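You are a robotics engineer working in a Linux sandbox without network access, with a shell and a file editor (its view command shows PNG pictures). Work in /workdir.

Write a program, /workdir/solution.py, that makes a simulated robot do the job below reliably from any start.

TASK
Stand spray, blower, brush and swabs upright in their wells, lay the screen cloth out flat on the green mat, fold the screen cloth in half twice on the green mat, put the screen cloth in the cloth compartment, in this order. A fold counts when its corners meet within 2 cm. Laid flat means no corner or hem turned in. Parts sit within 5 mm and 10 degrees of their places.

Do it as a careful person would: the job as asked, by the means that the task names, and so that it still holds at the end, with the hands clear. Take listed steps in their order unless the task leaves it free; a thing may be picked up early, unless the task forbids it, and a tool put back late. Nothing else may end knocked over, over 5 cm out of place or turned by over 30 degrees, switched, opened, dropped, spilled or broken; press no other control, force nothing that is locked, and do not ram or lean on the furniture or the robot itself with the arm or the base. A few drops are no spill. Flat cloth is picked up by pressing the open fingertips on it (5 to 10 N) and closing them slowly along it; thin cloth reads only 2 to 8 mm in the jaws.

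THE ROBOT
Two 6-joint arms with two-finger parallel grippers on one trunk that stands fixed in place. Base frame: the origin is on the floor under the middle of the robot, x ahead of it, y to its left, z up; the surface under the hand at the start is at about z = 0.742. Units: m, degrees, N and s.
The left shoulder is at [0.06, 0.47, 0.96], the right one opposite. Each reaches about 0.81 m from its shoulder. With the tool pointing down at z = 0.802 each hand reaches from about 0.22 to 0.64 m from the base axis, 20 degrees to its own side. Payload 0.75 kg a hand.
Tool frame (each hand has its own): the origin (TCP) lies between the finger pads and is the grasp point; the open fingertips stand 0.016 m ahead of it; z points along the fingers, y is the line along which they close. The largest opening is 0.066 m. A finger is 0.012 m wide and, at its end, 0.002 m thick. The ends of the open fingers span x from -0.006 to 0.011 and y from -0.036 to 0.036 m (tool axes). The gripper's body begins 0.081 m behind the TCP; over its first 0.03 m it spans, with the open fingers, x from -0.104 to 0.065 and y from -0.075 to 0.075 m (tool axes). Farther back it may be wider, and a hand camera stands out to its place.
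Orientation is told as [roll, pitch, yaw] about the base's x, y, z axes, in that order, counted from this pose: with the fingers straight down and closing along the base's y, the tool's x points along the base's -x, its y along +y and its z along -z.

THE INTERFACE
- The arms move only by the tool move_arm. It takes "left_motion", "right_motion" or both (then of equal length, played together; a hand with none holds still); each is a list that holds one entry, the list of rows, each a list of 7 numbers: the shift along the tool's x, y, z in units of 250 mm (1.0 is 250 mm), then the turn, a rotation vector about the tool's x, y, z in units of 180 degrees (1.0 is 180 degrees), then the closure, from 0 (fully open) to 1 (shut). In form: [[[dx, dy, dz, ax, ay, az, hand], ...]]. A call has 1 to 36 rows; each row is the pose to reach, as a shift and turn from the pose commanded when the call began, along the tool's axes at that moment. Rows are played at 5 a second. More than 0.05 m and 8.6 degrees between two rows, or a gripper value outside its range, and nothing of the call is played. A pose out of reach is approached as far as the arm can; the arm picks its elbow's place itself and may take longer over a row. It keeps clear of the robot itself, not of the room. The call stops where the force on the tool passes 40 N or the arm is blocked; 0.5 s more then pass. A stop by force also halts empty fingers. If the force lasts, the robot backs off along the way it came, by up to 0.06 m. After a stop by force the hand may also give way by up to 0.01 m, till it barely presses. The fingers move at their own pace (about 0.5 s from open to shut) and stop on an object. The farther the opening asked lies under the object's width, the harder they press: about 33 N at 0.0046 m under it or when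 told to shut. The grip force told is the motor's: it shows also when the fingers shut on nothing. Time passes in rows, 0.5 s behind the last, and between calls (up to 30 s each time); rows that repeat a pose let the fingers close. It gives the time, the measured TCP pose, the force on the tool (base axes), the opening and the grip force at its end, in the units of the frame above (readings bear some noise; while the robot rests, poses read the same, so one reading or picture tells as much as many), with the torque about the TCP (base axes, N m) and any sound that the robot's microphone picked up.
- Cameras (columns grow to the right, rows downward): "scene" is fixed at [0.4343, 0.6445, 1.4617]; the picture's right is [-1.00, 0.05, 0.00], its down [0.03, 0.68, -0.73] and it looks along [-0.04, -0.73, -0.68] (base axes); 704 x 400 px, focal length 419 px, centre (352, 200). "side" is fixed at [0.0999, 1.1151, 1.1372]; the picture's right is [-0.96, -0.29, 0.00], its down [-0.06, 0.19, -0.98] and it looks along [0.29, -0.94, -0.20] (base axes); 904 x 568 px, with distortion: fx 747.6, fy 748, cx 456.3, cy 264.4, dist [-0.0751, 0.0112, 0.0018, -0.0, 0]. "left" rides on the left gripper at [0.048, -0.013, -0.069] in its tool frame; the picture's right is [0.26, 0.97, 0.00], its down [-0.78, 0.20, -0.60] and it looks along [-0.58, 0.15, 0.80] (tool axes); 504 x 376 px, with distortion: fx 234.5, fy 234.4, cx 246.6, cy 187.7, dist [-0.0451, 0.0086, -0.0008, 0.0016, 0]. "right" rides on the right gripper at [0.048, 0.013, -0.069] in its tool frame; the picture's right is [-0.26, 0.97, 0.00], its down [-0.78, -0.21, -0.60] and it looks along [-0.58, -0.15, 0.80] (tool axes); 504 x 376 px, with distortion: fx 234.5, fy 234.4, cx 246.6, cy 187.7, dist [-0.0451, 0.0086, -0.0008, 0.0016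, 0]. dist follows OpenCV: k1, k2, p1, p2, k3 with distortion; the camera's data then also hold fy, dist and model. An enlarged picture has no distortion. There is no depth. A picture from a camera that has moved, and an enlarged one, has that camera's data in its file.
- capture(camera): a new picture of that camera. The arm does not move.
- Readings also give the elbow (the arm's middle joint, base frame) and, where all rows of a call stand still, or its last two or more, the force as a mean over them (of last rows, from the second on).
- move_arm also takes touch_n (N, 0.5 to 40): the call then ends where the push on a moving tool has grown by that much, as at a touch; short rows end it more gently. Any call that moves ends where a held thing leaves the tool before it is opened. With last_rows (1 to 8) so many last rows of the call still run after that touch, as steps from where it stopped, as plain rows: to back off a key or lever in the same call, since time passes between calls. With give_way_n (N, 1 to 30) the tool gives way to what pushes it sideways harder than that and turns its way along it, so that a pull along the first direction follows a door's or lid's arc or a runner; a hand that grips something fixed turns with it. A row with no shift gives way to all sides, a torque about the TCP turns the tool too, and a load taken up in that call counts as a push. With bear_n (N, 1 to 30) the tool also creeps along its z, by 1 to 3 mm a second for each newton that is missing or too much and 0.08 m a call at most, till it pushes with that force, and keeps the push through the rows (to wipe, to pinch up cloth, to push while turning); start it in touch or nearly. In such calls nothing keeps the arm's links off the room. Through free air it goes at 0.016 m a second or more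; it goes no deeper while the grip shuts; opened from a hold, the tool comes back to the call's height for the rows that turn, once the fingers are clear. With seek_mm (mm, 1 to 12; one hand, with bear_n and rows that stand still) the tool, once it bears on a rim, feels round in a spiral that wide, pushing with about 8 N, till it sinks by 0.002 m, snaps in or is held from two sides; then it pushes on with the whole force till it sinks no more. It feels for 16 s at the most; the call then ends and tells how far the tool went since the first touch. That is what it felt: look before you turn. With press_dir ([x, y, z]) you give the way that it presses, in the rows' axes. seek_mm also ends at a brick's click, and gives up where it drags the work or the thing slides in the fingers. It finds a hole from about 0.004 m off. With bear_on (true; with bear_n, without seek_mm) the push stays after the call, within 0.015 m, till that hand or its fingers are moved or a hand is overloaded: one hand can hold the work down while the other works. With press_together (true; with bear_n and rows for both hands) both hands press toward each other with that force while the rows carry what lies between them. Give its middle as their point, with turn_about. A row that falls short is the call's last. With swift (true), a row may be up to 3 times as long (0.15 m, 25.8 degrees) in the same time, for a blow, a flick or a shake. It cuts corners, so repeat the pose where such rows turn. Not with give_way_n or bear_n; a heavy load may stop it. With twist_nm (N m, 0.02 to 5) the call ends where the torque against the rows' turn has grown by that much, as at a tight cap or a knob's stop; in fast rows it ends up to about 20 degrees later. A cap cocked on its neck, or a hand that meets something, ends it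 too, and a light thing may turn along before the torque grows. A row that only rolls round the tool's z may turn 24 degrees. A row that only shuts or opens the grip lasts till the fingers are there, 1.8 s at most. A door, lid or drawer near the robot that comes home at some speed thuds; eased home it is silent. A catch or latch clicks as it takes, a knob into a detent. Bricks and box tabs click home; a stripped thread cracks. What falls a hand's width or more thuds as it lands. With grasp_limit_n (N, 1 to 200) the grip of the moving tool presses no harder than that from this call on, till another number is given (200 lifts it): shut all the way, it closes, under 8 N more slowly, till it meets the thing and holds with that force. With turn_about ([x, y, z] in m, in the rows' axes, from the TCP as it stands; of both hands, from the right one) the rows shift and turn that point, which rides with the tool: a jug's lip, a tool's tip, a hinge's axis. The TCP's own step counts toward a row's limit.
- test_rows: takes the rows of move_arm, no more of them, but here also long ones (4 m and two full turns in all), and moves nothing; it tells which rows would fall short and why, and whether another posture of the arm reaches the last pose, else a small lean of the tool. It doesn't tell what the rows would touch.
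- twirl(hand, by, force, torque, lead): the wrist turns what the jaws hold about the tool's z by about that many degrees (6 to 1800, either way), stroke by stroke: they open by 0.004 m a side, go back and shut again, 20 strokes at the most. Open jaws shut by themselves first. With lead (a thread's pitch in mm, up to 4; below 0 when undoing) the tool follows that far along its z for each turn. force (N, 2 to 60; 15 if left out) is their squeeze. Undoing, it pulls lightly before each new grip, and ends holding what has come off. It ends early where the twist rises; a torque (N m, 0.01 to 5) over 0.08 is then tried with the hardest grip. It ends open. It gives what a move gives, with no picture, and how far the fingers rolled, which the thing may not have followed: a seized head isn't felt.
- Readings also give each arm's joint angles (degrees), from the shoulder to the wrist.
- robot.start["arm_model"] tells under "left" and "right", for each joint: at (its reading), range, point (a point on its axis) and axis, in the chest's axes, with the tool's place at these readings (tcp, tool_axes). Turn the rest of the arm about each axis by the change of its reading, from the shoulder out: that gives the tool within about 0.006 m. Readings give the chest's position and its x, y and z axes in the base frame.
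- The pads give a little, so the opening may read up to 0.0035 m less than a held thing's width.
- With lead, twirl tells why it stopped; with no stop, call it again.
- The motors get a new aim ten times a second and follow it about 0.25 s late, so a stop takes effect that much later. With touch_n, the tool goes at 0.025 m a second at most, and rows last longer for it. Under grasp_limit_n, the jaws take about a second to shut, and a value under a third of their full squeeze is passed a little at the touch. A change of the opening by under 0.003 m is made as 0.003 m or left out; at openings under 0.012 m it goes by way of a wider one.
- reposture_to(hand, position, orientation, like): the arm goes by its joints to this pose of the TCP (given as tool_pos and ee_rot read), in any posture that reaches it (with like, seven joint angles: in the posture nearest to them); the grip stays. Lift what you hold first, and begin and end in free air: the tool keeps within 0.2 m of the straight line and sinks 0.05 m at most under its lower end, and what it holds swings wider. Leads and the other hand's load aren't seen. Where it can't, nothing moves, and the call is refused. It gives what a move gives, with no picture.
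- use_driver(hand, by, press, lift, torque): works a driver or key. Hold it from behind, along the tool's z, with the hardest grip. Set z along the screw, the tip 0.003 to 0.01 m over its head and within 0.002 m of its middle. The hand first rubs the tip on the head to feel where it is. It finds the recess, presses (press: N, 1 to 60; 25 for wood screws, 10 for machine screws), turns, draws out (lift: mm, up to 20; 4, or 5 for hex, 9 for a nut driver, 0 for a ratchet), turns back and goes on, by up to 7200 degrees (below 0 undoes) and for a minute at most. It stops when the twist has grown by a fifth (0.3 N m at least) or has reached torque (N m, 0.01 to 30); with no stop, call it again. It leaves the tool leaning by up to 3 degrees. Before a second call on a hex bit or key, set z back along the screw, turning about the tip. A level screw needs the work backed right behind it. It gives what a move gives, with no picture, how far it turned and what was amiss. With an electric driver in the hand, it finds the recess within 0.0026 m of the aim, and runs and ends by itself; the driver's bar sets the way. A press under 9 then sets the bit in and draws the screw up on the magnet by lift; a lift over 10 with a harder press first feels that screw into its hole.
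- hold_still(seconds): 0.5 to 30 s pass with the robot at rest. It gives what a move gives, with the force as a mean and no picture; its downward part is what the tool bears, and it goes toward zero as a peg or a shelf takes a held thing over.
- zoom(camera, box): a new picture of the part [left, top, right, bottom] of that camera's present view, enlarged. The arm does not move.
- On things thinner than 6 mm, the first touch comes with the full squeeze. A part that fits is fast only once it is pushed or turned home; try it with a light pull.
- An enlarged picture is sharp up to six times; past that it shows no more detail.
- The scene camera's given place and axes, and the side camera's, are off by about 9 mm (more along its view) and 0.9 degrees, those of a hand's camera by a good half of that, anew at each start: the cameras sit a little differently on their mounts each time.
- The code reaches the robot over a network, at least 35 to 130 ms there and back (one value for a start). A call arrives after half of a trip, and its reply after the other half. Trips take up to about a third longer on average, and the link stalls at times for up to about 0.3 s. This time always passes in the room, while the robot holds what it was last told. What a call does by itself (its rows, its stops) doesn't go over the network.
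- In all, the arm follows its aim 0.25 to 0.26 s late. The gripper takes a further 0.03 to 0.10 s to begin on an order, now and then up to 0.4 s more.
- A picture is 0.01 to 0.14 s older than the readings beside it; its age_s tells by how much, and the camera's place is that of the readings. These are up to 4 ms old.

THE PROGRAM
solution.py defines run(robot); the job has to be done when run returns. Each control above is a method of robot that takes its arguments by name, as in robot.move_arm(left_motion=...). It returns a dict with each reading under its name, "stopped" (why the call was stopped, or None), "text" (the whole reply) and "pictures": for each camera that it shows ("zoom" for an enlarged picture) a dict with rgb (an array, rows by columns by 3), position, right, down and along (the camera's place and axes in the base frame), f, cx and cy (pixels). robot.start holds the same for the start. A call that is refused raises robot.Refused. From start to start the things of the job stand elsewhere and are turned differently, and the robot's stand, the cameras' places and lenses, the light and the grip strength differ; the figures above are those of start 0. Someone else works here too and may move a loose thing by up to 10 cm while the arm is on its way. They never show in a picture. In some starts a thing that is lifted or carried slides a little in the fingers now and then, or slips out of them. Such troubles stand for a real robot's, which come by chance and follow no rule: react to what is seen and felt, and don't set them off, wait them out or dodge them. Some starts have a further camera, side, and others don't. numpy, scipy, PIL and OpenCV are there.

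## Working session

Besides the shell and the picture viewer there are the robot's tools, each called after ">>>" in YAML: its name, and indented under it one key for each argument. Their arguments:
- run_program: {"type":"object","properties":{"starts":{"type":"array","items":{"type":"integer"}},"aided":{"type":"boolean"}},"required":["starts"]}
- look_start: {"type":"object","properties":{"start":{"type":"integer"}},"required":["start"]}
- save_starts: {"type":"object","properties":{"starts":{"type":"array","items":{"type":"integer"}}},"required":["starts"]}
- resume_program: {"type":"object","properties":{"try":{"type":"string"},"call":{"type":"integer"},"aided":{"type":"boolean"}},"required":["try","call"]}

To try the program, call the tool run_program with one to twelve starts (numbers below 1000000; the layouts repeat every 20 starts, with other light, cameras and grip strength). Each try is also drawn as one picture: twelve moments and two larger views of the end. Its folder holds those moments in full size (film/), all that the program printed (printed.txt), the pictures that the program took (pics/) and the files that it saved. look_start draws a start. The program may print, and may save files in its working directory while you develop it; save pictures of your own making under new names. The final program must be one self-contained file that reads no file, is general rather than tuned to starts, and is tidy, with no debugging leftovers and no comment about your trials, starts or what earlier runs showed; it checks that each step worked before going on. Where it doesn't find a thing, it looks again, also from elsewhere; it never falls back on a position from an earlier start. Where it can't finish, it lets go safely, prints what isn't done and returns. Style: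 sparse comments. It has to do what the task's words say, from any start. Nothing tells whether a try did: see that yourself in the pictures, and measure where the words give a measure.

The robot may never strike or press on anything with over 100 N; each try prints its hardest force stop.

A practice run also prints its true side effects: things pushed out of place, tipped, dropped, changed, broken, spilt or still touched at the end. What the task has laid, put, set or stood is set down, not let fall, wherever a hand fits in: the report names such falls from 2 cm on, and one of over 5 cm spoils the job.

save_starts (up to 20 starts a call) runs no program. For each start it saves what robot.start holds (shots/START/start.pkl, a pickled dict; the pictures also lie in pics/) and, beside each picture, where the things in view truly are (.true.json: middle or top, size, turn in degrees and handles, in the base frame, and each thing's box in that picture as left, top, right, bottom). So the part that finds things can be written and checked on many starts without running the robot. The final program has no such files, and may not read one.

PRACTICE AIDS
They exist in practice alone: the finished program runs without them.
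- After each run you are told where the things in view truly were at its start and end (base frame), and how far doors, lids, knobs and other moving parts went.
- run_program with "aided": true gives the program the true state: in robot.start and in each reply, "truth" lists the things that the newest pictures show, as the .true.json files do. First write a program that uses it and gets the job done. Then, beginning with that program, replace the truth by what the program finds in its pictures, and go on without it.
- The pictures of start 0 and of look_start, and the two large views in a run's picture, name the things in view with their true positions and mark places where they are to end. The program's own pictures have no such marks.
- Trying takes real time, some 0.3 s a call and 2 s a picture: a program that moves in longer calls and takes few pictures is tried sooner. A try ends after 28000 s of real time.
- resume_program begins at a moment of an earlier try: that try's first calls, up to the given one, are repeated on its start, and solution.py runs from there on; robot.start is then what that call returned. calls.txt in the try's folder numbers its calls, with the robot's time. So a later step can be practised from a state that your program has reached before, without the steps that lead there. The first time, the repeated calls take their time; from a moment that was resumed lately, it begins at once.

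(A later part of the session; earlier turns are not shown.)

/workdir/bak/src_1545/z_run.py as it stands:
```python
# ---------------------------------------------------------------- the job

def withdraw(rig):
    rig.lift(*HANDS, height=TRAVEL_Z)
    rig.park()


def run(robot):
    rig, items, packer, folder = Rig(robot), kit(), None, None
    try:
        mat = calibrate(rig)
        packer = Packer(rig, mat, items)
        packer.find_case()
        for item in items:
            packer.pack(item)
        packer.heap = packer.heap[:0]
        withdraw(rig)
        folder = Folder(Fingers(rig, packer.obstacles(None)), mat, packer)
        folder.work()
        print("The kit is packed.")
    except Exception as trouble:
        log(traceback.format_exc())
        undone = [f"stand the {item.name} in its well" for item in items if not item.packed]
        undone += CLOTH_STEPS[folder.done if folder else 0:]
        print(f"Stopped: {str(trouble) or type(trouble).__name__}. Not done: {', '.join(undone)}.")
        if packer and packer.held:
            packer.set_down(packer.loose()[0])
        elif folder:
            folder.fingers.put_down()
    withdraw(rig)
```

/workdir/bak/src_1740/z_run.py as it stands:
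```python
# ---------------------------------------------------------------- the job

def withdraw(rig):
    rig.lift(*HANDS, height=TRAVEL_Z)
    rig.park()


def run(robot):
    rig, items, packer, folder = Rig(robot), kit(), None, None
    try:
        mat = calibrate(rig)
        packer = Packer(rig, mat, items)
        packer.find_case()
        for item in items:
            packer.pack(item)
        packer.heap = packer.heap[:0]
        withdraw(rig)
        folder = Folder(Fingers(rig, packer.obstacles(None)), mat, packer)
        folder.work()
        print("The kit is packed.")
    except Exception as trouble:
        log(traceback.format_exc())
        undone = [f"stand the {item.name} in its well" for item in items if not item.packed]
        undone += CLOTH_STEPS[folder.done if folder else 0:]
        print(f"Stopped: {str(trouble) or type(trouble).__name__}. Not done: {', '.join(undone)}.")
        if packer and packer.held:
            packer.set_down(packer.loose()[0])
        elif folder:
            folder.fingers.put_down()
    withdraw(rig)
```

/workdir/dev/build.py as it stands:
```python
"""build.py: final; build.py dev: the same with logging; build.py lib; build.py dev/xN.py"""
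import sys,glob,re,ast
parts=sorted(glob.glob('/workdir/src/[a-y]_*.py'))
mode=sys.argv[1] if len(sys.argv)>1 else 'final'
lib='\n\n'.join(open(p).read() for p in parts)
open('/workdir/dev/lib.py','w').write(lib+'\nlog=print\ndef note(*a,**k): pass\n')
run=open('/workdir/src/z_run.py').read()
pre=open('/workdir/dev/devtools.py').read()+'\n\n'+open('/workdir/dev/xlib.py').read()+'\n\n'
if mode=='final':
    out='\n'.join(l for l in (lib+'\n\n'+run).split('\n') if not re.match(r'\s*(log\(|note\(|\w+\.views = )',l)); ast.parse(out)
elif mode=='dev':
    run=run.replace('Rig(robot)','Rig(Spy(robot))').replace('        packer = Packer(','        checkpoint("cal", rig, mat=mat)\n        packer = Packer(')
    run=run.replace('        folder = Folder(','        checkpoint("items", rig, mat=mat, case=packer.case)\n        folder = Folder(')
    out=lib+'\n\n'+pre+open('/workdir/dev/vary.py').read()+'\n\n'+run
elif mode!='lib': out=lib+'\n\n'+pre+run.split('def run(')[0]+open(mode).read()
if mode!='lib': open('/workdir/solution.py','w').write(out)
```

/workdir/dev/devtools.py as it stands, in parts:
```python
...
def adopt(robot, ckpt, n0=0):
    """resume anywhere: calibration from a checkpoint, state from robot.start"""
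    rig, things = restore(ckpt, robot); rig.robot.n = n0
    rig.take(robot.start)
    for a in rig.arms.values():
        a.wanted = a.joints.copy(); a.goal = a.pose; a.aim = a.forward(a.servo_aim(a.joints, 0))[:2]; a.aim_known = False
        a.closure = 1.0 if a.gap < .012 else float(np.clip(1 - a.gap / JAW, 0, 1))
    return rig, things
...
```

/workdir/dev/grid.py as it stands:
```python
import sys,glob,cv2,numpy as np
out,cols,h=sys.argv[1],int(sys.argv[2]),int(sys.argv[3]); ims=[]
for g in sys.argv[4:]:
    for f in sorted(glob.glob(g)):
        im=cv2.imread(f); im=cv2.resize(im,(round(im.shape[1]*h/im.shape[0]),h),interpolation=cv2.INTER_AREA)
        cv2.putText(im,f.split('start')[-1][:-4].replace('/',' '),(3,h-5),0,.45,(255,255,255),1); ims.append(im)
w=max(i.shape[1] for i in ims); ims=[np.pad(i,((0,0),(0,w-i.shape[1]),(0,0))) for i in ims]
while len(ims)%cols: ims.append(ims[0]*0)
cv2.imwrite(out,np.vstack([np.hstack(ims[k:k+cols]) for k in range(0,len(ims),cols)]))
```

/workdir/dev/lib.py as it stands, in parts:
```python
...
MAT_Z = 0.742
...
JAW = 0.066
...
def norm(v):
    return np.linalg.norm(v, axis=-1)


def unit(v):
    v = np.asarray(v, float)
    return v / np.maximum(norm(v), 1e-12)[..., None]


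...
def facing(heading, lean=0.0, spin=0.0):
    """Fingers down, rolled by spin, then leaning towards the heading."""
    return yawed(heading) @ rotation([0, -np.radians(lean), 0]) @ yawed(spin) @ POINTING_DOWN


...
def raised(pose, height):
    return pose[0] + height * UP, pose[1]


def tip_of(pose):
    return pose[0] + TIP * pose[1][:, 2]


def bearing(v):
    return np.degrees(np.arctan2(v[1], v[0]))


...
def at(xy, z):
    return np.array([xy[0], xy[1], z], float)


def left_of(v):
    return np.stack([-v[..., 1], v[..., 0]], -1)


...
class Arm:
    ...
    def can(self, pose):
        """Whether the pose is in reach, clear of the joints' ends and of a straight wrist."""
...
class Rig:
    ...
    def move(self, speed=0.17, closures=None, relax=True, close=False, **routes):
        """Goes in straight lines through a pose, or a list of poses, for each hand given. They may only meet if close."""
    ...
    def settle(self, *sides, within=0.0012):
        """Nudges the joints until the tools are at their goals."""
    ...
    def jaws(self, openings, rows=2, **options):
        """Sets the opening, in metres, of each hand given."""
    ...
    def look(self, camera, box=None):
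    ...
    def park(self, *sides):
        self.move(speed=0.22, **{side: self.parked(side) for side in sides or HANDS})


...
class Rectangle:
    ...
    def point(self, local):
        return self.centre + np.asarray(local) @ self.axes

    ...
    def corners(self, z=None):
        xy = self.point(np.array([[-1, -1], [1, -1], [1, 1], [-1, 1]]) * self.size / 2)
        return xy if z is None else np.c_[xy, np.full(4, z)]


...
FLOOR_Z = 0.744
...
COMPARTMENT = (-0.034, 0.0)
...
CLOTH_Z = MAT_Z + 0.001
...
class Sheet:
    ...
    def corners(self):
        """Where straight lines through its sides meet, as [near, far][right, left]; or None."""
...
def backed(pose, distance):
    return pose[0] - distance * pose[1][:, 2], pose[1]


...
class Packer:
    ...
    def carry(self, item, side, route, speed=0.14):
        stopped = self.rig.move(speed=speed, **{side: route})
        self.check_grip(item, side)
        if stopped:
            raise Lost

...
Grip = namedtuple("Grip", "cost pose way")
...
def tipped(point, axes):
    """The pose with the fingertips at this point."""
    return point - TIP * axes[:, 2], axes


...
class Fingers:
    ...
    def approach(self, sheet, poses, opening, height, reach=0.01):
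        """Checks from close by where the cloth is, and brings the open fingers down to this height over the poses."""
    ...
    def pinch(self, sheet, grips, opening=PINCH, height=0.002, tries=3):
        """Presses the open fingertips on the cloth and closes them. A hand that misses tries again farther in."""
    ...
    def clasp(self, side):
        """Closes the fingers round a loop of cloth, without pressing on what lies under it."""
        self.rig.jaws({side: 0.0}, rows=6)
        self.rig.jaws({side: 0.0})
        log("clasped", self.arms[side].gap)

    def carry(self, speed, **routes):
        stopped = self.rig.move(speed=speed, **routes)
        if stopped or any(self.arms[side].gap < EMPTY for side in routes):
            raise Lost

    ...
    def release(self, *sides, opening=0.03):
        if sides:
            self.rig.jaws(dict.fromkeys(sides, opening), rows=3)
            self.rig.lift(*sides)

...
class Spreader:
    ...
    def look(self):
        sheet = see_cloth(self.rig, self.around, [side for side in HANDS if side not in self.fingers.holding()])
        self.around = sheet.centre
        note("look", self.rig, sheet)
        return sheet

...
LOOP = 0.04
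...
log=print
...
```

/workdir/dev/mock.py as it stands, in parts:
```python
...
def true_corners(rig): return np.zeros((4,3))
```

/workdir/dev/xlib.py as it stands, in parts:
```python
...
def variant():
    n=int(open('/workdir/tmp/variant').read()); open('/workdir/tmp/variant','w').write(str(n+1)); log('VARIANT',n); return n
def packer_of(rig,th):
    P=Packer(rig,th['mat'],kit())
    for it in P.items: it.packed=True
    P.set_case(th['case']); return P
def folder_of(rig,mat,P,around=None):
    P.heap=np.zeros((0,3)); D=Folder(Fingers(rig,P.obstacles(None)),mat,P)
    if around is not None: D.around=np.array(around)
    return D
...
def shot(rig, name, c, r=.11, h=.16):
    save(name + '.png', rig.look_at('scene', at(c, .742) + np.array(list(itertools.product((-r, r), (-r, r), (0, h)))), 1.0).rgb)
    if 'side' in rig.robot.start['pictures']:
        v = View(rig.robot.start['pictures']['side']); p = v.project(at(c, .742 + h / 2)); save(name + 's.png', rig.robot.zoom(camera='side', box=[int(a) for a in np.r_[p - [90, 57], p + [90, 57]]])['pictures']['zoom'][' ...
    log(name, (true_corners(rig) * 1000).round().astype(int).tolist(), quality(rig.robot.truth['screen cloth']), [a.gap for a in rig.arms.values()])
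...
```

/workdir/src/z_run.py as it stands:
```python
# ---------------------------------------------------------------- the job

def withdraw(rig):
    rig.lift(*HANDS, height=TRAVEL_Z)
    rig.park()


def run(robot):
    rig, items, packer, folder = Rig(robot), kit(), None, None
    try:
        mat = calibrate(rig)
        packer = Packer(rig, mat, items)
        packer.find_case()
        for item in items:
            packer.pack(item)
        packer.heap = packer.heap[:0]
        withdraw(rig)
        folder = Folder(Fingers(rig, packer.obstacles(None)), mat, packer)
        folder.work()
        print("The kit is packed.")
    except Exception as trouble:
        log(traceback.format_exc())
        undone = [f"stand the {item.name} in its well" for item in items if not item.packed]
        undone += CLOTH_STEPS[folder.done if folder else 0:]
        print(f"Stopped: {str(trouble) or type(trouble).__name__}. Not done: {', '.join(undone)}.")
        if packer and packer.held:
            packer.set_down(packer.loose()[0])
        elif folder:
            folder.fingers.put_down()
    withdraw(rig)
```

View /workdir/tmp/g.png

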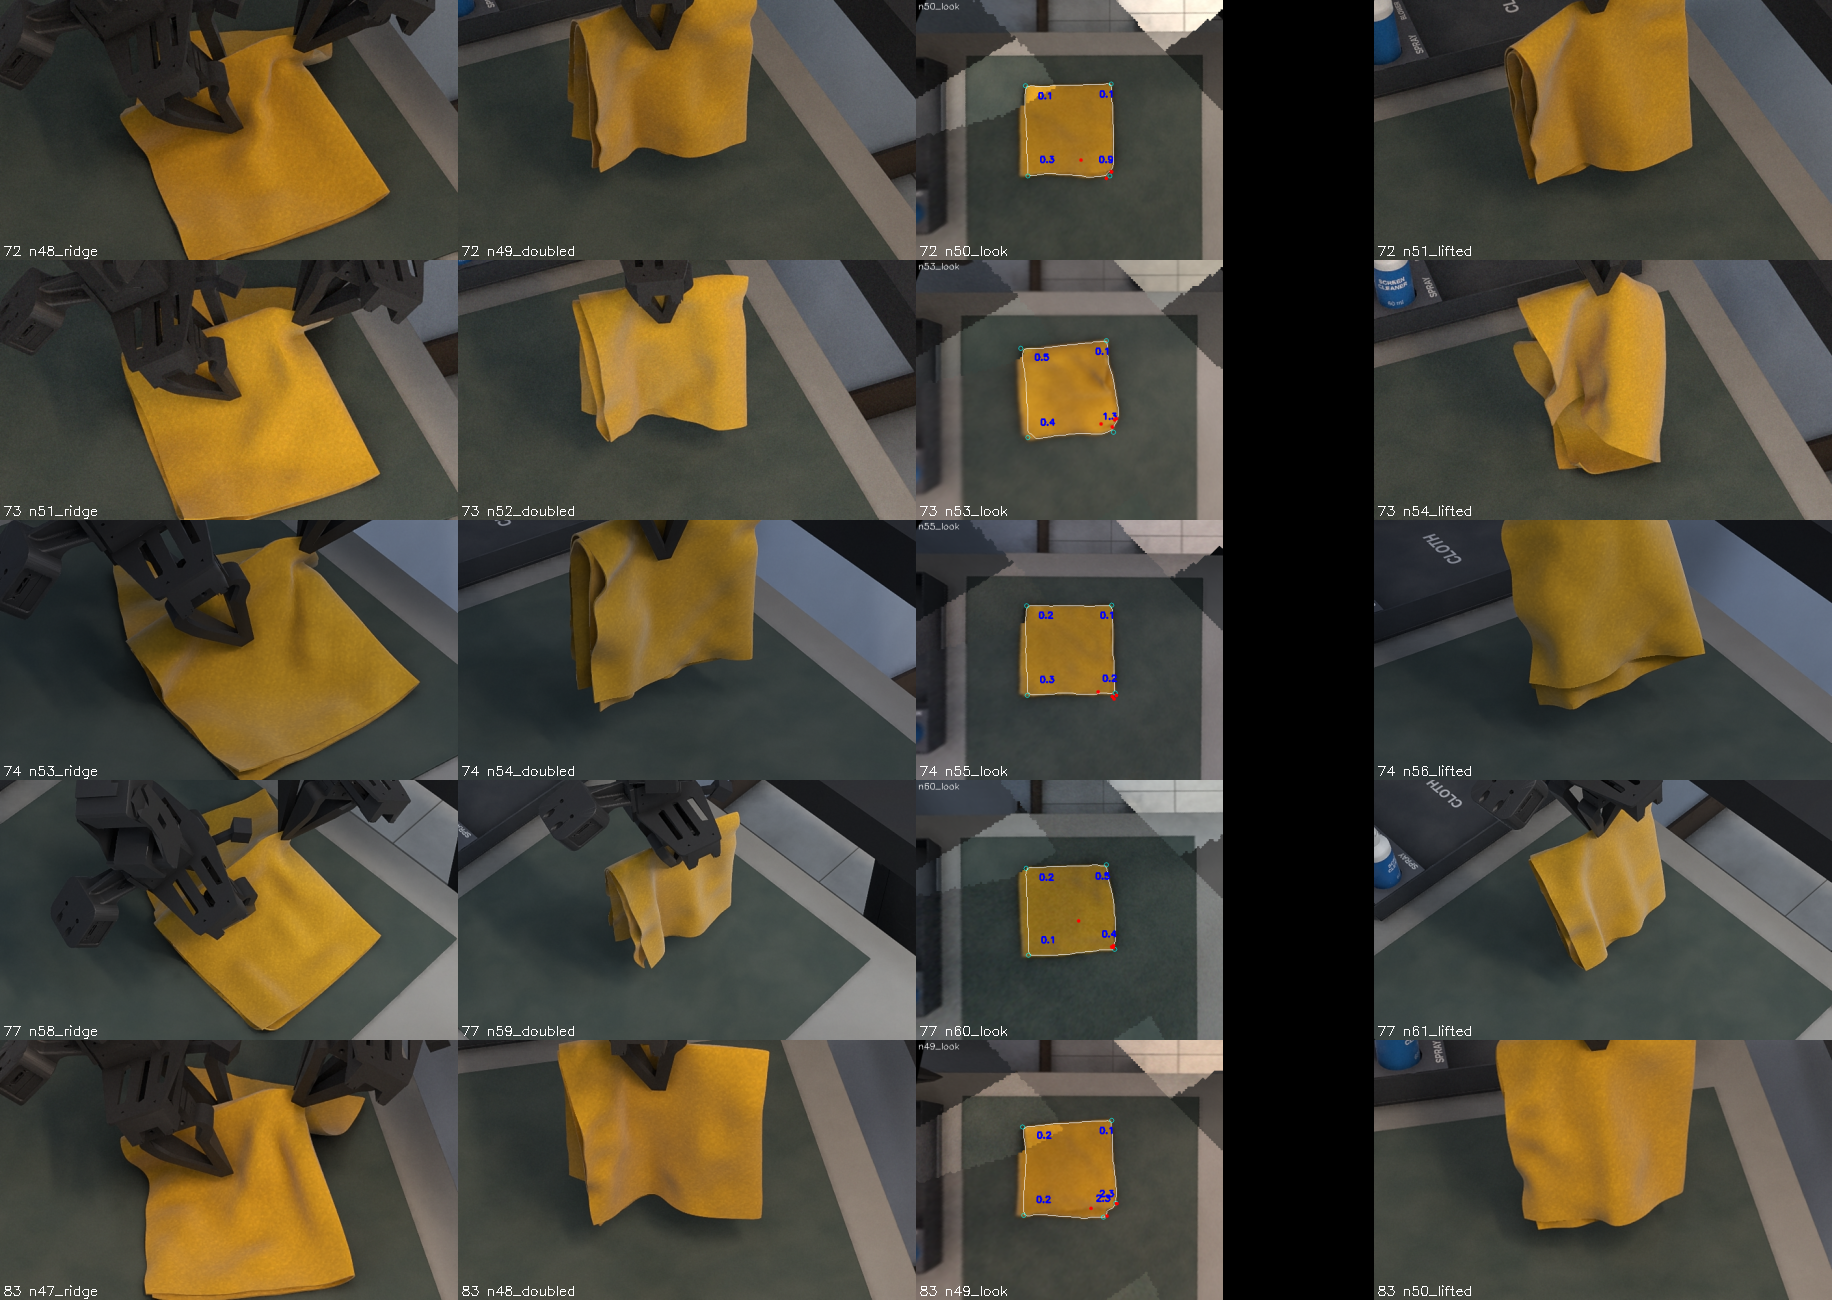

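```bash
cd /workdir; python3 dev/sm.py runs/063_* | cut -c1-200 | grep -E '^[0-9]|STRIP|PK|F\[' | sed -E 's/^([0-9]+) .*/\1/' ; sed -n '/def fold_second/,/def work/p' bak/src_1740/i_folds.py; sed -n '/def scoop/,/def carry/p' bak/src_1740/g_fingers.py; sed -n 1,20p bak/src_1740/i_folds.py
```

```text
60
   n44 c309 .99 F[-2,-3,-11,2]z[3,17,1,6] m7,9 p2/2 
   n46 c335 .51 STRIP 7,21 p4.2 
   n49 c356 .26 PK19 [[1,0,19],[5,3,1],[-1,1,2],[-5,-3,1]] p3.0 
   n56 c376 .26 PK21 [[5,-11,17],[1,4,5],[-2,5,5],[-4,2,3]] The kit is packed.
61
   n65 c527 .93 F[-31,-34,-3,-28]z[10,1,15,10] p0/2 ! p2 
   n67 c563 .94 F[-23,-27,-22,-34]z[9,2,21,11] m20,23 D p2 .44 W331 p2 .54 .54 p2/2 Stopped: the cloth cou
62
   n49 c345 .96 F[-25,-34,-33,-8]z[23,17,1,16] m17,19 p2/2 
   n51 c373 .92 F[-25,-19,-29,-27]z[5,1,5,1] p2/2 
   n53 c402 .86 F[-77,-24,-51,-19]z[16,3,1,1] p2/2 .81 p2/3 
   n57 c458 .9 F[-81,-17,-5,-31]z[7,1,17,16] p2/2 
   n59 c485 .86 F[-85,-27,-48,-6]z[4,3,1,13] p2/2 
   n61 c515 .94 F[-53,-26,-29,-15]z[1,1,4,26] p2/2 
   n63 c542 .98 F[-12,-17,-26,-3]z[15,16,1,5] m7,13 p2/2 
   n65 c568 .5 STRIP 23,32 p3 Stopped: the cloth cou
63
   n52 c388 .89 F[-2,-61,-34,-1]z[4,10,4,9] p2/1 
   n54 c415 .99 F[-8,-10,-2,-3]z[1,1,1,16] m7,7 p2/2 
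   n56 c443 .52 STRIP 16,28 p3.9 
   n59 c465 .27 PK28 [[6,2,25],[-17,-8,10],[7,4,1],[5,2,14]] p3.1 
   n66 c485 .26 PK39 [[6,5,26],[-22,-17,7],[9,7,3],[8,5,14]] The kit is packed.
64
   n45 c322 .95 F[-6,-6,-4,-37]z[8,1,1,14] p2/1 
   n47 c349 1.0 F[2,-2,1,-3]z[1,10,10,2] m4,5 p2/3 
   n49 c375 .53 STRIP 9,15 p2 
   n52 c397 .26 PK23 [[3,9,18],[7,-2,5],[3,1,1],[-12,-9,15]] p3.3 
   n59 c417 .24 PK36 [[3,9,22],[8,-1,10],[4,11,3],[-16,-18,13]] The kit is packed.
65
   n46 c323 .99 F[1,-8,-2,1]z[1,12,1,1] m5,8 p2/2 
   n48 c349 .52 STRIP 8,9 p3 
   n51 c371 .26 PK36 [[1,5,1],[-11,-18,26],[1,12,13],[10,1,3]] p8.8 
   n58 c391 .25 PK26 [[2,3,3],[-10,-13,20],[-1,10,18],[9,0,5]] The kit is packed.
66
   n45 c313 .88 F[2,2,-93,-12]z[10,5,25,1] p2/2 
   n47 c343 .97 F[3,-18,-8,0]z[1,17,1,1] m15,8 p2/2 
   n49 c373 .99 F[-1,-1,0,-7]z[4,1,2,15] m8,4 p2/2 
   n51 c401 .53 STRIP 5,17 p4.3 
   n54 c426 .27 PK18 [[-3,1,1],[-3,-4,19],[4,5,12],[1,-2,6]] p9.1 
   n61 c446 .26 PK19 [[-3,2,3],[2,-11,16],[1,6,14],[-1,2,10]] The kit is packed.
67
   n65 c471 .88 F[-27,-41,-71,-9]z[14,8,1,1] NEAR LOST:pinch>touch 
   n66 c475 .88 F[-27,-41,-71,-9]z[14,8,1,1] NEAR LOST:pinch>touch 
   n67 c479 .88 F[-27,-41,-71,-9]z[14,8,1,1] D p2 .48 W316 .5 D p2 .45 W329 .46 D p2 .52 W356 p2 .63 Stopped: the cloth cou
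68
   n68 c574 .88 F[-36,-46,-15,-28]z[1,12,1,25] p2/2 Stopped: the cloth cou
69
   n48 c357 .96 F[-7,-3,-17,-14]z[4,1,1,2] m20,15 p2/2 
   n50 c385 .98 F[-11,-2,-7,-6]z[9,12,6,2] m8,12 p2/2 
   n52 c414 .52 STRIP 6,10 p3.2 
   n55 c435 .26 PK27 [[7,1,4],[-1,2,1],[-5,-10,25],[-1,8,6]] p7.4 
   n62 c455 .25 PK24 [[4,3,8],[-4,3,3],[-2,-11,23],[2,6,15]] The kit is packed.
70
   n61 c471 .97 F[-23,-13,-5,-12]z[16,17,1,1] m13,17 NEAR LOST:pinch>touch 
   n62 c475 .97 F[-23,-13,-5,-12]z[16,17,1,1] m13,18 NEAR LOST:pinch>touch Stopped: the cloth cou
71
   n44 c301 .99 F[-5,-3,-3,-11]z[1,1,2,21] m6,5 p3/2 
   n46 c329 .98 F[-2,-12,-26,-5]z[1,19,19,1] m10,8 p2/2 
   n48 c357 .5 STRIP 18,28 p7.3 
   n51 c379 .27 PK21 [[3,-4,20],[2,-1,2],[-1,3,5],[-5,3,1]] p3.6 
   n58 c401 .27 PK27 [[11,-14,12],[-1,3,7],[-4,7,10],[-6,5,3]] The kit is packed.
    def fold_second(self, strip):
        """Scoops up the right end and carries it over onto the left one, where it unrolls ahead of the fingers."""
        fingers, (start, end) = self.fingers, strip.corners().mean(0)
        way = unit(end - start)
        self.rig.park("left")
        yaw = fingers.scoop(strip, start + HALO * way, way, [(point, 0) for point in arc(start, end)], SCOOP)
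        self.done, tip = 3, fingers.tip("right")[:2]
        log("second", start, tip, end, self.rig.arms["right"].gap)
        stop = tip + way * ((start + end - 2 * tip) @ way - SHORT)
        note("scooped", self.rig, pts=around(at(tip, 0.76), 0.09))
        fingers.carry(0.1, right=[fingers.pose("right", point, yaw) for point in arc(tip, stop)])
        note("over", self.rig, pts=around(at(stop, 0.76), 0.1))
        self.around, self.trail = end - HALF / 2 * way, unit([1, 1])
        fingers.brush_off({"right": way})

    def stow(self, packet):
        """Scoops the packet up by its fold and draws it low over the case's wall. Gives whether it lies inside."""
        fingers, packer = self.fingers, self.packer
        packer.find_case()
        fingers.obstacles = packer.obstacles(None)
        case, (start, end) = packer.case, packet.corners().mean(0)
        way = unit(end - start)
        turn = case.yaw + 90 - bearing(way)

        def keys(depth):
            last = depth - norm(end - start) / 2
            steps = (0.255, 0.82), (0.125, 0.83), (0.015, 0.83), (last, 0.8), (last, 0.77)
            return [(at(start + depth * way, 0.78), 0)] + [(at(case.point([COMPARTMENT[0], y]), z), turn) for y, z in steps]

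        yaw = fingers.scoop(packet, start + HALO * way, way, keys(0.04), STOW_SCOOP, STOW_TILT)
        depth = (fingers.tip("right")[:2] - start) @ way
        log("stow", start, depth, self.rig.arms["right"].gap)
        note("scooped", self.rig, pts=around(fingers.tip("right"), 0.1))
        self.around, self.trail = case.point(COMPARTMENT), None
        fingers.carry(0.09, right=[fingers.pose("right", point, yaw + more) for point, more in keys(depth)])
        note("inside", self.rig, pts=around(at(self.around, 0.76), 0.1))
        fingers.release("right", opening=0.04)
        view = packer.find_case()
        packet = sheet_in([view, self.rig.look("scene")], FLOOR_Z + 0.007)
        packer.confirm(view)
        if packet is None:
            return False
        packet.views = [view, view]
        note("stowed", self.rig, packet)
        log("off", packer.case.local(packet.box.centre) - COMPARTMENT, packet.box.yaw - packer.case.yaw, packet.misfit(HALF, HALF))
        return (abs(packer.case.local(packet.outline) - COMPARTMENT).max() < COMPARTMENT_SIZE / 2
                and abs(packet.box.size - HALF).max() < 0.025)

    def work(self):
    def scoop(self, sheet, point, way, keys, opening=PINCH, tilt=3):
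        """Takes all layers at an edge with the right hand: one finger stays on them, the other sweeps in."""
        arm = self.arms["right"]
        grip = next(iter(self.grips("right", [(0, point, way)], keys, (0,), opening, opening - 0.006)), None)
        if grip is None:
            raise Lost
        axes = rotation(np.radians(-tilt) * at(left_of(way), 0)) @ grip.pose[1]
        self.touch(sheet, {"right": (tip_of(grip.pose) - TIP * axes[:, 2], axes)}, opening)
        position, axes = arm.aim
        plan = [(arm.inverse(position + at(way, 0) * opening / 2 * part, axes, arm.wanted), arm.closure + (1 - arm.closure) * part)
                for part in np.arange(1, 9) / 8]
        if self.rig.send({"right": plan}, bear_n=PINCH_FORCE, press_dir=(-UP @ axes).tolist()):
            self.rig.press("right", PINCH_FORCE, 0.0, rows=2)
        arm.aim = (at(arm.aim[0], arm.forward(arm.joints)[0][2]), arm.aim[1])
        arm.goal, arm.wanted, arm.aim_known = arm.pose, arm.joints, False
        if self.missed(["right"]):
            raise Lost
        return arm.yaw(grip.pose)

    def carry(self, speed, **routes):
# ---------------------------------------------------------------- folding and stowing the cloth

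HALF = CLOTH / 2
TENT = 0.04
ROUNDS = 30
# How far the sides of a flat cloth may be off in length and in straightness. Creases add to it with each laying.
FLAT = (0.012, 0.0105)
CLOTH_STEPS = ["lay the cloth out flat", "fold it once", "fold it a second time", "put it in its compartment"]
SCOOP = 0.041
STOW_SCOOP = 0.046
STOW_TILT = 7
SHORT = 0.008
# The fingertips' x from the mat's middle and their height in the first fold.
SPINE_LAY = [(0.0, 0.157), (0.07, 0.147), (0.02, 0.122), (-0.087, 0.04), (-0.127, 0.012)]


def arc(start, end):
    return [at(start + (end - start) * (1 - np.cos(angle)) / 2, MAT_Z + 0.018 + 0.062 * np.sin(angle))
            for angle in np.radians([25, 50, 75, 100, 125, 150, 180])]
```

```bash
cd /workdir; grep -n -A60 'brush' runs/078_start78/log.txt | sed -n 1,400p | grep -E 'brush|LOST|note|stopped' | cut -c1-250 | head -50
```

```text
5:find brush [(0.47, array([0.687, 0.285, 0.742]), array([0., 0., 1.])), (0.5, array([0.69 , 0.278, 0.747]), array([0., 0., 1.])), (0.56, array([0.533, 0.145, 0.751]), array([ 0.278, -0.961,  0.006])), (0.5, array([0.445, 0.493, 0.748]), array([ 0.99
33:find brush [(0.47, array([0.497, 0.132, 0.74 ]), array([0., 0., 1.])), (0.46, array([0.497, 0.132, 0.74 ]), array([0., 0., 1.])), (0.83, array([0.522, 0.14 , 0.752]), array([-0.758, -0.653,  0.006])), (0.75, array([0.472, 0.086, 0.751]), array([ 0
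52:find brush [(0.42, array([0.49 , 0.122, 0.739]), array([0., 0., 1.])), (0.53, array([0.509, 0.135, 0.741]), array([0., 0., 1.])), (0.89, array([0.522, 0.139, 0.753]), array([-0.765, -0.644,  0.004])), (0.89, array([0.522, 0.139, 0.753]), array([-0
54:plan brush (np.float64(0.030933436627382502), 'left', np.float64(0.042800000000000005)) [0.479 0.103 0.76 ] 0.0 [array([0.479, 0.103, 0.775]), array([ 0.332, -0.018,  0.777]), array([ 0.332, -0.018,  0.774])]
55:n22_hover brush c 151 t 280.3 w 432 foot [523.6 138.5 753.7] axis [-0.766 -0.643] r 0.92  true [0.489, 0.099, 0.752] 88 gap [0.0655, 0.0577]
56:gripped brush left 0.0203 18.1 (array([ 0.056, -0.001,  0.007]), array([-1.   , -0.001, -0.001]))
57:n23_held brush c 157 t 291.5 w 445 foot [383.1 -46.  767.6] axis [-0.872  0.49 ] r 0.89  true [0.342, -0.021, 0.765] 88 gap [0.0203, 0.0577]
58:n24_stood brush c 163 t 300.9 w 454 foot [383.1 -48.7 756.7] axis [-0.87   0.492] r None  true [0.343, -0.025, 0.753] 90 gap [0.0203, 0.0577]
59:plan brush (np.float64(0.03379892063619891), 'left', np.float64(0.042800000000000005)) [ 0.33  -0.019  0.763] 32.0 [array([ 0.33 , -0.019,  0.778]), array([ 0.406, -0.053,  0.818]), array([ 0.406, -0.053,  0.815])]
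60:n25_hover brush c 168 t 309.0 w 461 foot [382.1 -50.  757.9] axis [-0.867  0.496] r 0.84  true [0.342, -0.025, 0.753] 90 gap [0.0661, 0.0577]
61-   [169] move_arm note: left hand out of reach, approached as far as the arm can: row 4 (row 4: the arm would meet the robot's body; short by 0.003 m and 0.0 degrees)
62-   [170] move_arm note: left hand out of reach, approached as far as the arm can: row 1 (row 1: the arm would meet the robot's body; short by 0.013 m and 0.0 degrees)
63-   [171] move_arm note: left hand out of reach, approached as far as the arm can: row 1 (row 1: the arm would meet the robot's body; short by 0.02 m and 1.0 degrees)
64-   [172] move_arm note: left hand out of reach, approached as far as the arm can: row 1 (row 1: the arm would meet the robot's body; short by 0.031 m and 2.0 degrees)
65:gripped brush left 0.0 19.6 (array([0.056, 0.004, 0.064]), array([-0.874, -0.006, -0.485]))
66:LOST brush ['    self.check_grip(item, side)', '    ~~~~~~~~~~~~~~~^^^^^^^^^^^^', '  File "solution.py", line 1490, in check_grip', '    raise Lost']
67:find brush [(0.48, array([ 0.521, -0.389,  0.742]), array([0., 0., 1.])), (0.45, array([0.497, 0.435, 0.74 ]), array([0., 0., 1.])), (0.87, array([ 0.383, -0.052,  0.753]), array([-0.845,  0.535,  0.001])), (0.87, array([ 0.382, -0.052,  0.753]), 
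68:plan brush (np.float64(0.032458178767577284), 'left', np.float64(0.042800000000000005)) [ 0.33  -0.021  0.761] 32.0 [array([ 0.33 , -0.021,  0.776]), array([ 0.406, -0.053,  0.817]), array([ 0.406, -0.053,  0.814])]
69:n26_hover brush c 185 t 347.9 w 503 foot [382.7 -50.2 756.4] axis [-0.872  0.488] r 0.86  true [0.342, -0.025, 0.753] 90 gap [0.0661, 0.0658]
70-   [186] move_arm note: left hand out of reach, approached as far as the arm can: row 4 (row 4: the arm would meet the robot's body; short by 0.008 m and 0.0 degrees)
71-   [187] move_arm note: left hand out of reach, approached as far as the arm can: row 1 (row 1: the arm would meet the robot's body; short by 0.013 m and 0.0 degrees)
72-   [188] move_arm note: left hand out of reach, approached as far as the arm can: row 1 (row 1: the arm would meet the robot's body; short by 0.023 m and 1.0 degrees)
73-   [189] move_arm note: left hand out of reach, approached as far as the arm can: row 1 (row 1: the arm would meet the robot's body; short by 0.029 m and 2.0 degrees)
74:gripped brush left 0.0 19.2 (array([0.056, 0.006, 0.069]), array([-0.875, -0.006, -0.484]))
75:LOST brush ['    self.check_grip(item, side)', '    ~~~~~~~~~~~~~~~^^^^^^^^^^^^', '  File "solution.py", line 1490, in check_grip', '    raise Lost']
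76:find brush [(0.48, array([ 0.52 , -0.389,  0.741]), array([0., 0., 1.])), (0.43, array([0.497, 0.435, 0.74 ]), array([0., 0., 1.])), (0.87, array([ 0.382, -0.052,  0.752]), array([-0.851,  0.524,  0.009])), (0.89, array([ 0.384, -0.051,  0.754]), 
77:plan brush (np.float64(0.03150160858231965), 'left', np.float64(0.042800000000000005)) [ 0.331 -0.021  0.76 ] 31.999999999999993 [array([ 0.331, -0.021,  0.775]), array([ 0.406, -0.053,  0.817]), array([ 0.406, -0.053,  0.814])]
78:n27_hover brush c 202 t 385.9 w 541 foot [383.  -51.4 757. ] axis [-0.868  0.495] r 0.88  true [0.342, -0.025, 0.753] 90 gap [0.0658, 0.0658]
79-   [203] move_arm note: left hand out of reach, approached as far as the arm can: row 4 (row 4: the arm would meet the robot's body; short by 0.004 m and 0.0 degrees)
80-   [204] move_arm note: left hand out of reach, approached as far as the arm can: row 1 (row 1: the arm would meet the robot's body; short by 0.014 m and 0.0 degrees)
81-   [205] move_arm note: left hand out of reach, approached as far as the arm can: row 1 (row 1: the arm would meet the robot's body; short by 0.021 m and 1.0 degrees)
82-   [206] move_arm note: left hand out of reach, approached as far as the arm can: row 1 (row 1: the arm would meet the robot's body; short by 0.031 m and 2.0 degrees)
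83:gripped brush left 0.0 0.0 (array([0.058, 0.004, 0.066]), array([-0.875, -0.006, -0.485]))
84:LOST brush ['    self.check_grip(item, side)', '    ~~~~~~~~~~~~~~~^^^^^^^^^^^^', '  File "solution.py", line 1490, in check_grip', '    raise Lost']
85:find brush [(0.49, array([ 0.521, -0.389,  0.741]), array([0., 0., 1.])), (0.42, array([0.499, 0.435, 0.74 ]), array([0., 0., 1.])), (0.89, array([ 0.383, -0.05 ,  0.754]), array([-0.875,  0.484, -0.017])), (0.89, array([ 0.383, -0.05 ,  0.754]), 
86:plan brush (np.float64(0.03228121104427961), 'left', np.float64(0.042800000000000005)) [ 0.33  -0.021  0.761] 32.0 [array([ 0.33 , -0.021,  0.776]), array([ 0.406, -0.053,  0.817]), array([ 0.406, -0.053,  0.814])]
87:n28_hover brush c 219 t 424.1 w 578 foot [382.5 -51.5 756. ] axis [-0.867  0.497] r 0.87  true [0.342, -0.025, 0.753] 90 gap [0.0661, 0.0658]
88-   [220] move_arm note: left hand out of reach, approached as far as the arm can: row 4 (row 4: the arm would meet the robot's body; short by 0.007 m and 0.0 degrees)
89-   [221] move_arm note: left hand out of reach, approached as far as the arm can: row 1 (row 1: the arm would meet the robot's body; short by 0.014 m and 1.0 degrees)
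90-   [222] move_arm note: left hand out of reach, approached as far as the arm can: row 1 (row 1: the arm would meet the robot's body; short by 0.022 m and 1.0 degrees)
91-   [223] move_arm note: left hand out of reach, approached as far as the arm can: row 1 (row 1: the arm would meet the robot's body; short by 0.027 m and 2.0 degrees)
92:gripped brush left 0.0 0.1 (array([0.057, 0.005, 0.069]), array([-0.866, -0.001, -0.5  ]))
93:LOST brush ['    self.check_grip(item, side)', '    ~~~~~~~~~~~~~~~^^^^^^^^^^^^', '  File "solution.py", line 1490, in check_grip', '    raise Lost']
94:find brush [(0.48, array([ 0.521, -0.389,  0.741]), array([0., 0., 1.])), (0.43, array([0.499, 0.435, 0.74 ]), array([0., 0., 1.])), (0.89, array([ 0.383, -0.05 ,  0.755]), array([-0.87 ,  0.493, -0.022])), (0.89, array([ 0.383, -0.05 ,  0.755]), 
95:plan brush (np.float64(0.03260544919562092), 'left', np.float64(0.042800000000000005)) [ 0.33  -0.021  0.761] 32.0 [array([ 0.33 , -0.021,  0.776]), array([ 0.406, -0.053,  0.817]), array([ 0.406, -0.053,  0.814])]
96:n29_hover brush c 236 t 462.2 w 617 foot [383.  -51.5 758. ] axis [-0.869  0.492] r 0.87  true [0.342, -0.025, 0.753] 90 gap [0.0661, 0.0658]
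97-   [237] move_arm note: left hand out of reach, approached as far as the arm can: row 4 (row 4: the arm would meet the robot's body; short by 0.005 m and 0.0 degrees)
98-   [238] move_arm note: left hand out of reach, approached as far as the arm can: row 1 (row 1: the arm would meet the robot's body; short by 0.014 m and 0.0 degrees)
99-   [239] move_arm note: left hand out of reach, approached as far as the arm can: row 1 (row 1: the arm would meet the robot's body; short by 0.021 m and 1.0 degrees)
100-   [240] move_arm note: left hand out of reach, approached as far as the arm can: row 1 (row 1: the arm would meet the robot's body; short by 0.029 m and 2.0 degrees)
```

```bash
cd /workdir
cat >> dev/xlib.py <<'E'
def cs(rig, tag):
    rig.robot.capture(camera='scene'); c = true_corners(rig); t = tip_of(rig.arms['right'].pose)
    log(tag, 'tip', (t * 1000).round().astype(int).tolist(), 'rel', ((c - at(t, .742)) * 1000).round().astype(int).tolist(), 'max', round(norm(c[:, None] - c).max() * 1000), round(norm(c[:, None, :2] - c[:, :2]).max() * 1000), 'top', round((rig.robot.truth['screen cloth']['top_z'] - .742) * 1000), rig.arms['right'].gap)
def ridge_grab(D, strip, out=.048, high=.029, lift=.08, bias=.002, lean=-26):
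    fingers, rig, (left, right) = D.fingers, D.rig, D.rig.arms.values()
    near, far = strip.corners().mean(1); inward = unit(far - near)
    heading, spot = bearing(inward), near + D.margin * inward + bias * left_of(inward)
    pleat = next(filter(left.can, (tipped(at(spot, CLOTH_Z), facing(heading - skew, 35)) for skew in range(0, 13, 2))), None)
    rig.park("right"); fingers.pinch(strip, {"left": Grip(0, pleat, inward)}, 0.046, tries=1); spot = fingers.tip("left")[:2]
    fingers.carry(0.06, left=tipped(at(spot, MAT_Z + lift), pleat[1]))
    ridge = tipped(at(spot + out * inward, MAT_Z + high), facing(heading, lean)); log('can', right.can(ridge))
    rig.move(speed=0.2, closures={"right": 1 - 0.05 / JAW}, right=tipped(tip_of(ridge) + at(0.07 * inward, 0.08), facing(heading, -16)))
    rig.move(speed=0.1, close=True, right=backed(ridge, 0.04)); rig.settle("right")
    rig.move(speed=0.06, close=True, right=ridge); rig.settle("right")
    shot(rig, 's0', spot + .06 * inward, .09, .05)
    fingers.clasp("right"); rig.jaws({"left": 0.025})
    rig.move(speed=0.1, close=True, left=[backed(left.goal, 0.03), raised(backed(left.goal, 0.03), 0.06)]); rig.park("left")
    return spot, inward
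def trailing(frame, x, y, z, pitch):
    return tipped(at(frame.point([x, y]), z), facing(frame.yaw + 90, pitch, -90))
E
cat > dev/x38.py <<'E'
def run(robot):
  try:
    rig, th = adopt(robot, '/workdir/runs/078_start72/items.ckpt', 371); mat = th['mat']; P = packer_of(rig, th)
    D = folder_of(rig, mat, P, (.40, -.09)); F = D.fingers; arm = rig.arms['right']; case = P.case; v = variant()
    strip = D.look(); spot, inward = ridge_grab(D, strip, bias=.004)
    F.carry(0.1, right=F.pose("right", at(spot + 0.068 * inward, MAT_Z + 0.152), bearing(inward))); cs(rig, 'hang'); shot(rig, 's1', spot + .07 * inward)
    for y, h, p in ((.2, .135, 32), (.14, .11, 32), (.08, .097, 32), (.02, .085, 32), (-.04, .068, 32), (-.085, .04, 32), (-.105, .016, 32)):
        pose = trailing(mat, -.07, y, MAT_Z + h, p); arm.can(pose) or log('cannot')
        F.carry(.1, right=pose); cs(rig, 'lay')
    F.release('right', opening=.035); cs(rig, 'released'); shot(rig, 's2', mat.point([-.06, -.05]), .1, .04)
    D.around = mat.point([-.06, -.05]); packet = D.look(); start, end = packet.corners().mean(0); way = unit(end - start); yaw = bearing(way) - 90
    F.approach(packet, {"right": F.pose("right", at(start + 0.012 * way, MAT_Z), yaw)}, LOOP, 0.006); rig.settle('right'); F.clasp('right')
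    tip = F.tip('right')[:2]; ell = (end - tip) @ way; log('ell', ell); cs(rig, 'grabbed')
    F.carry(.06, right=F.pose('right', at(tip - .005 * way, MAT_Z + .025), yaw)); x = COMPARTMENT[0] + .003
    for y, h, p in ((.15, .05, 20), (.09, .052, 20), (.03, .04, 20), (.074 - ell, .03, 10), (.074 - ell, .018, 10)):
        pose = trailing(case, x, y, FLOOR_Z + h, p); arm.can(pose) or log('cannot')
        F.carry(.08, right=pose); cs(rig, 'drag')
    F.release('right', opening=.035); cs(rig, 'released'); shot(rig, 's3', case.point(COMPARTMENT), .1, .04)
  except Exception: log(traceback.format_exc())
E
echo 0 > tmp/variant; python3 dev/build.py dev/x38.py; sed -n 1,8p runs/078_start78/log.txt | cut -c1-300; head -30 runs/078_start78/calls.txt | cut -c1-150; ls runs/078_start78/pics | head -20
```

```text
CHECKPOINT cal call 49 time 71.4
case [ 0.418 -0.454] 1.2493066325700468 0.7665762390332301 0.73601806
find spray [(0.76, array([0.689, 0.278, 0.741]), array([0., 0., 1.])), (0.76, array([0.689, 0.278, 0.741]), array([0., 0., 1.]))]
find blower [(0.92, array([0.519, 0.193, 0.739]), array([0., 0., 1.])), (0.92, array([0.519, 0.193, 0.739]), array([0., 0., 1.]))]
find brush [(0.47, array([0.687, 0.285, 0.742]), array([0., 0., 1.])), (0.5, array([0.69 , 0.278, 0.747]), array([0., 0., 1.])), (0.56, array([0.533, 0.145, 0.751]), array([ 0.278, -0.961,  0.006])), (0.5, array([0.445, 0.493, 0.748]), array([ 0.99 , -0.14 , -0.027])), (0.42, array([0.512, 0.486, 0.
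find swabs [(0.67, array([0.485, 0.318, 0.742]), array([0., 0., 1.])), (0.67, array([0.485, 0.318, 0.742]), array([0., 0., 1.]))]
plan spray (np.float64(0.016573164318437993), 'left', np.float64(0.054000000000000006)) [0.689 0.278 0.807] 33.0 [array([0.689, 0.278, 0.877]), array([ 0.413, -0.057,  0.878]), array([ 0.413, -0.057,  0.82 ])]
n01_hover spray c 56 t 105.3 w 211 foot [689.4 277.7 740.3] axis [0. 0.] r 0.85  true [0.699, 0.271, 0.799] 0 gap [0.0661, 0.0661]
1 0.8 s reposture_to
2 1.6 s reposture_to
3 3.0 s move_arm
4 5.9 s move_arm
5 6.0 s capture
6 8.5 s move_arm
7 8.5 s capture
8 11.3 s move_arm
9 11.4 s capture
10 13.7 s move_arm
11 13.8 s capture
12 16.1 s move_arm
13 16.2 s capture
14 19.5 s move_arm
15 19.5 s capture
16 21.7 s move_arm
17 21.7 s capture
18 24.4 s move_arm
19 24.5 s capture
20 27.4 s move_arm
21 27.5 s capture
22 29.8 s move_arm
23 29.9 s capture
24 33.7 s move_arm
25 33.7 s capture
26 37.0 s move_arm
27 41.5 s move_arm
28 41.5 s capture
29 43.9 s move_arm
30 44.0 s capture
000_left.json
000_left.png
000_right.json
000_right.png
000_scene.json
000_scene.png
000_side.json
000_side.png
006_scene.json
006_scene.png
008_right.json
008_right.png
011_right.json
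011_right.png
013_right.json
013_right.png
015_right.json
015_right.png
018_right.json
018_right.png
```

>>> resume_program:
  try: "078_start72"
  call: 371
  aided: true

```text
start 72: the program ran to its end; ended at 807 s after 82 calls; force stops 0; side effects: none; picture: runs/079_start72/film.png
truly, at the start (base frame, m): spray bottle middle [0.671, 0.18, 0.799], turned -5.0 degrees; air blower middle [0.531, 0.235, 0.802], turned -98.0 degrees; dust brush middle [0.54, 0.17, 0.795], turned -102.0 degrees; swab tube middle [0.41, 0.357, 0.784], turned 119.0 degrees; screen cloth middle [0.33, 0.152, 0.759], its own corners [[0.305, 0.256, 0.741], [0.335, 0.163, 0.741], [0.421, 0.034, 0.743], [0.272, 0.184, 0.772]], 20% lying open; green mat top [0.46, -0.12, 0.742], turned 90.0 degrees; cloth compartment top [0.386, -0.455, 0.744], turned -90.0 degrees; network plug middle [0.512, 0.421, 0.747], turned -90.0 degrees; network lead middle [0.376, 0.45, 0.743]; network plug middle [0.512, 0.479, 0.747], turned -90.0 degrees; kit case middle [0.42, -0.455, 0.754], turned -90.0 degrees
truly, at the end (base frame, m): spray bottle middle [0.521, -0.38, 0.803], turned -46.0 degrees; air blower middle [0.522, -0.437, 0.806], turned -113.0 degrees; dust brush middle [0.52, -0.489, 0.799], turned -127.0 degrees; swab tube middle [0.52, -0.533, 0.788], turned 78.0 degrees; screen cloth middle [0.388, -0.462, 0.749], its own corners [[0.429, -0.385, 0.75], [0.458, -0.4, 0.745], [0.456, -0.397, 0.748], [0.452, -0.387, 0.745]], 27% lying open; green mat top [0.46, -0.12, 0.742], turned 90.0 degrees; cloth compartment top [0.386, -0.455, 0.744], turned -90.0 degrees; kit case middle [0.42, -0.455, 0.754], turned -90.0 degrees
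```

```bash
cd /workdir; d=$(ls -d runs/079*); cut -c1-200 $d/log.txt; python3 dev/grid.py tmp/g.png 4 260 "$d/s*.png"
```

```text
VARIANT 0
n01_look c 377 t 703.1 w 1040 [[0.429, -0.244, 0.743], [0.431, -0.233, 0.761], [0.512, 0.038, 0.744], [0.507, 0.042, 0.743]] 0.51 STRIP [5, -4, 1]=6 [2, 11, 18]=21 [0.066, 0.0657] ('area 0.494', [0.14
shift [-0.001 -0.001] 0.9 70
pinched [('left', 0.003)]
can True
s0 [[411, -213, 743], [410, -199, 761], [466, 23, 745], [465, 27, 743]]  [0.003, 0.0495]
clasped 0.0033
hang tip [406, -86, 893] rel [[74, -30, 43], [61, -47, 67], [58, 23, 51], [66, 11, 42]] max 72 70 top 196 0.0033
s1 [[480, -116, 785], [466, -134, 809], [463, -63, 793], [472, -75, 784]]  [0.0249, 0.0033]
lay tip [384, 82, 874] rel [[33, -21, 10], [15, -36, 31], [65, 8, 32], [62, 2, 19]] max 67 67 top 170 0.0033
lay tip [383, 22, 851] rel [[39, 3, 1], [10, -32, 7], [67, 22, 11], [68, 23, 1]] max 80 80 top 146 0.0033
lay tip [384, -38, 838] rel [[50, 44, 1], [21, -7, 4], [71, 41, 7], [74, 47, 1]] max 76 76 top 134 0.0033
lay tip [385, -97, 828] rel [[51, 58, 1], [35, 10, 2], [74, 51, 6], [77, 58, 1]] max 64 64 top 123 0.0033
lay tip [384, -158, 809] rel [[54, 77, 1], [51, 26, 1], [77, 67, 4], [79, 75, 1]] max 56 56 top 104 0.0033
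lay tip [384, -204, 780] rel [[53, 93, 7], [59, 47, 1], [77, 83, 8], [78, 91, 1]] max 48 48 top 75 0.0033
lay tip [384, -224, 758] rel [[48, 101, 11], [60, 63, 1], [73, 89, 10], [72, 97, 1]] max 41 40 top 52 0.0033
released tip [384, -232, 855] rel [[48, 109, 11], [60, 71, 1], [74, 96, 9], [73, 104, 1]] max 41 40 top 23 0.0351
s2 [[432, -123, 753], [444, -161, 743], [458, -136, 751], [457, -128, 743]] PACKET max 41 [[-16, 14, 11], [-4, -24, 1], [10, 1, 9], [9, 9, 1]] top 23 [0.0249, 0.0351]
n02_look c 428 t 774.7 w 1252 [[0.432, -0.123, 0.753], [0.444, -0.161, 0.743], [0.458, -0.136, 0.751], [0.457, -0.128, 0.743]] 0.26 PACKET max 41 [[-16, 14, 11], [-4, -24, 1], [10, 1, 9], [9, 9, 1]] t
shift [ 0.001 -0.001] 0.84 66
clasped 0.0063
ell 0.13982958568412399
grabbed tip [377, -261, 749] rel [[56, 138, 10], [67, 100, 1], [82, 123, 9], [80, 132, 1]] max 41 40 top 23 0.0063
drag tip [382, -304, 794] rel [[49, 129, 3], [66, 98, 1], [78, 117, 2], [77, 125, 1]] max 35 35 top 61 0.0024
drag tip [382, -364, 797] rel [[50, 128, 3], [67, 97, 1], [79, 116, 2], [78, 124, 1]] max 35 35 top 64 0.0024
drag tip [379, -423, 783] rel [[42, 133, 2], [61, 102, 1], [70, 121, 7], [67, 128, 1]] max 36 36 top 50 0.0024
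drag tip [383, -519, 774] rel [[46, 134, 8], [75, 119, 3], [73, 122, 6], [69, 132, 3]] max 33 33 top 41 0.0024
drag tip [384, -519, 764] rel [[45, 134, 8], [74, 119, 3], [72, 123, 6], [68, 132, 3]] max 33 33 top 32 0.0024
released tip [384, -522, 856] rel [[45, 137, 8], [74, 122, 3], [72, 125, 6], [68, 135, 3]] max 33 33 top 19 0.0354
s3 [[429, -385, 750], [458, -400, 745], [456, -397, 748], [452, -387, 745]] PACKET max 33 [[-20, 7, 8], [9, -8, 3], [7, -5, 6], [3, 5, 3]] top 19 [0.0657, 0.0354]
```

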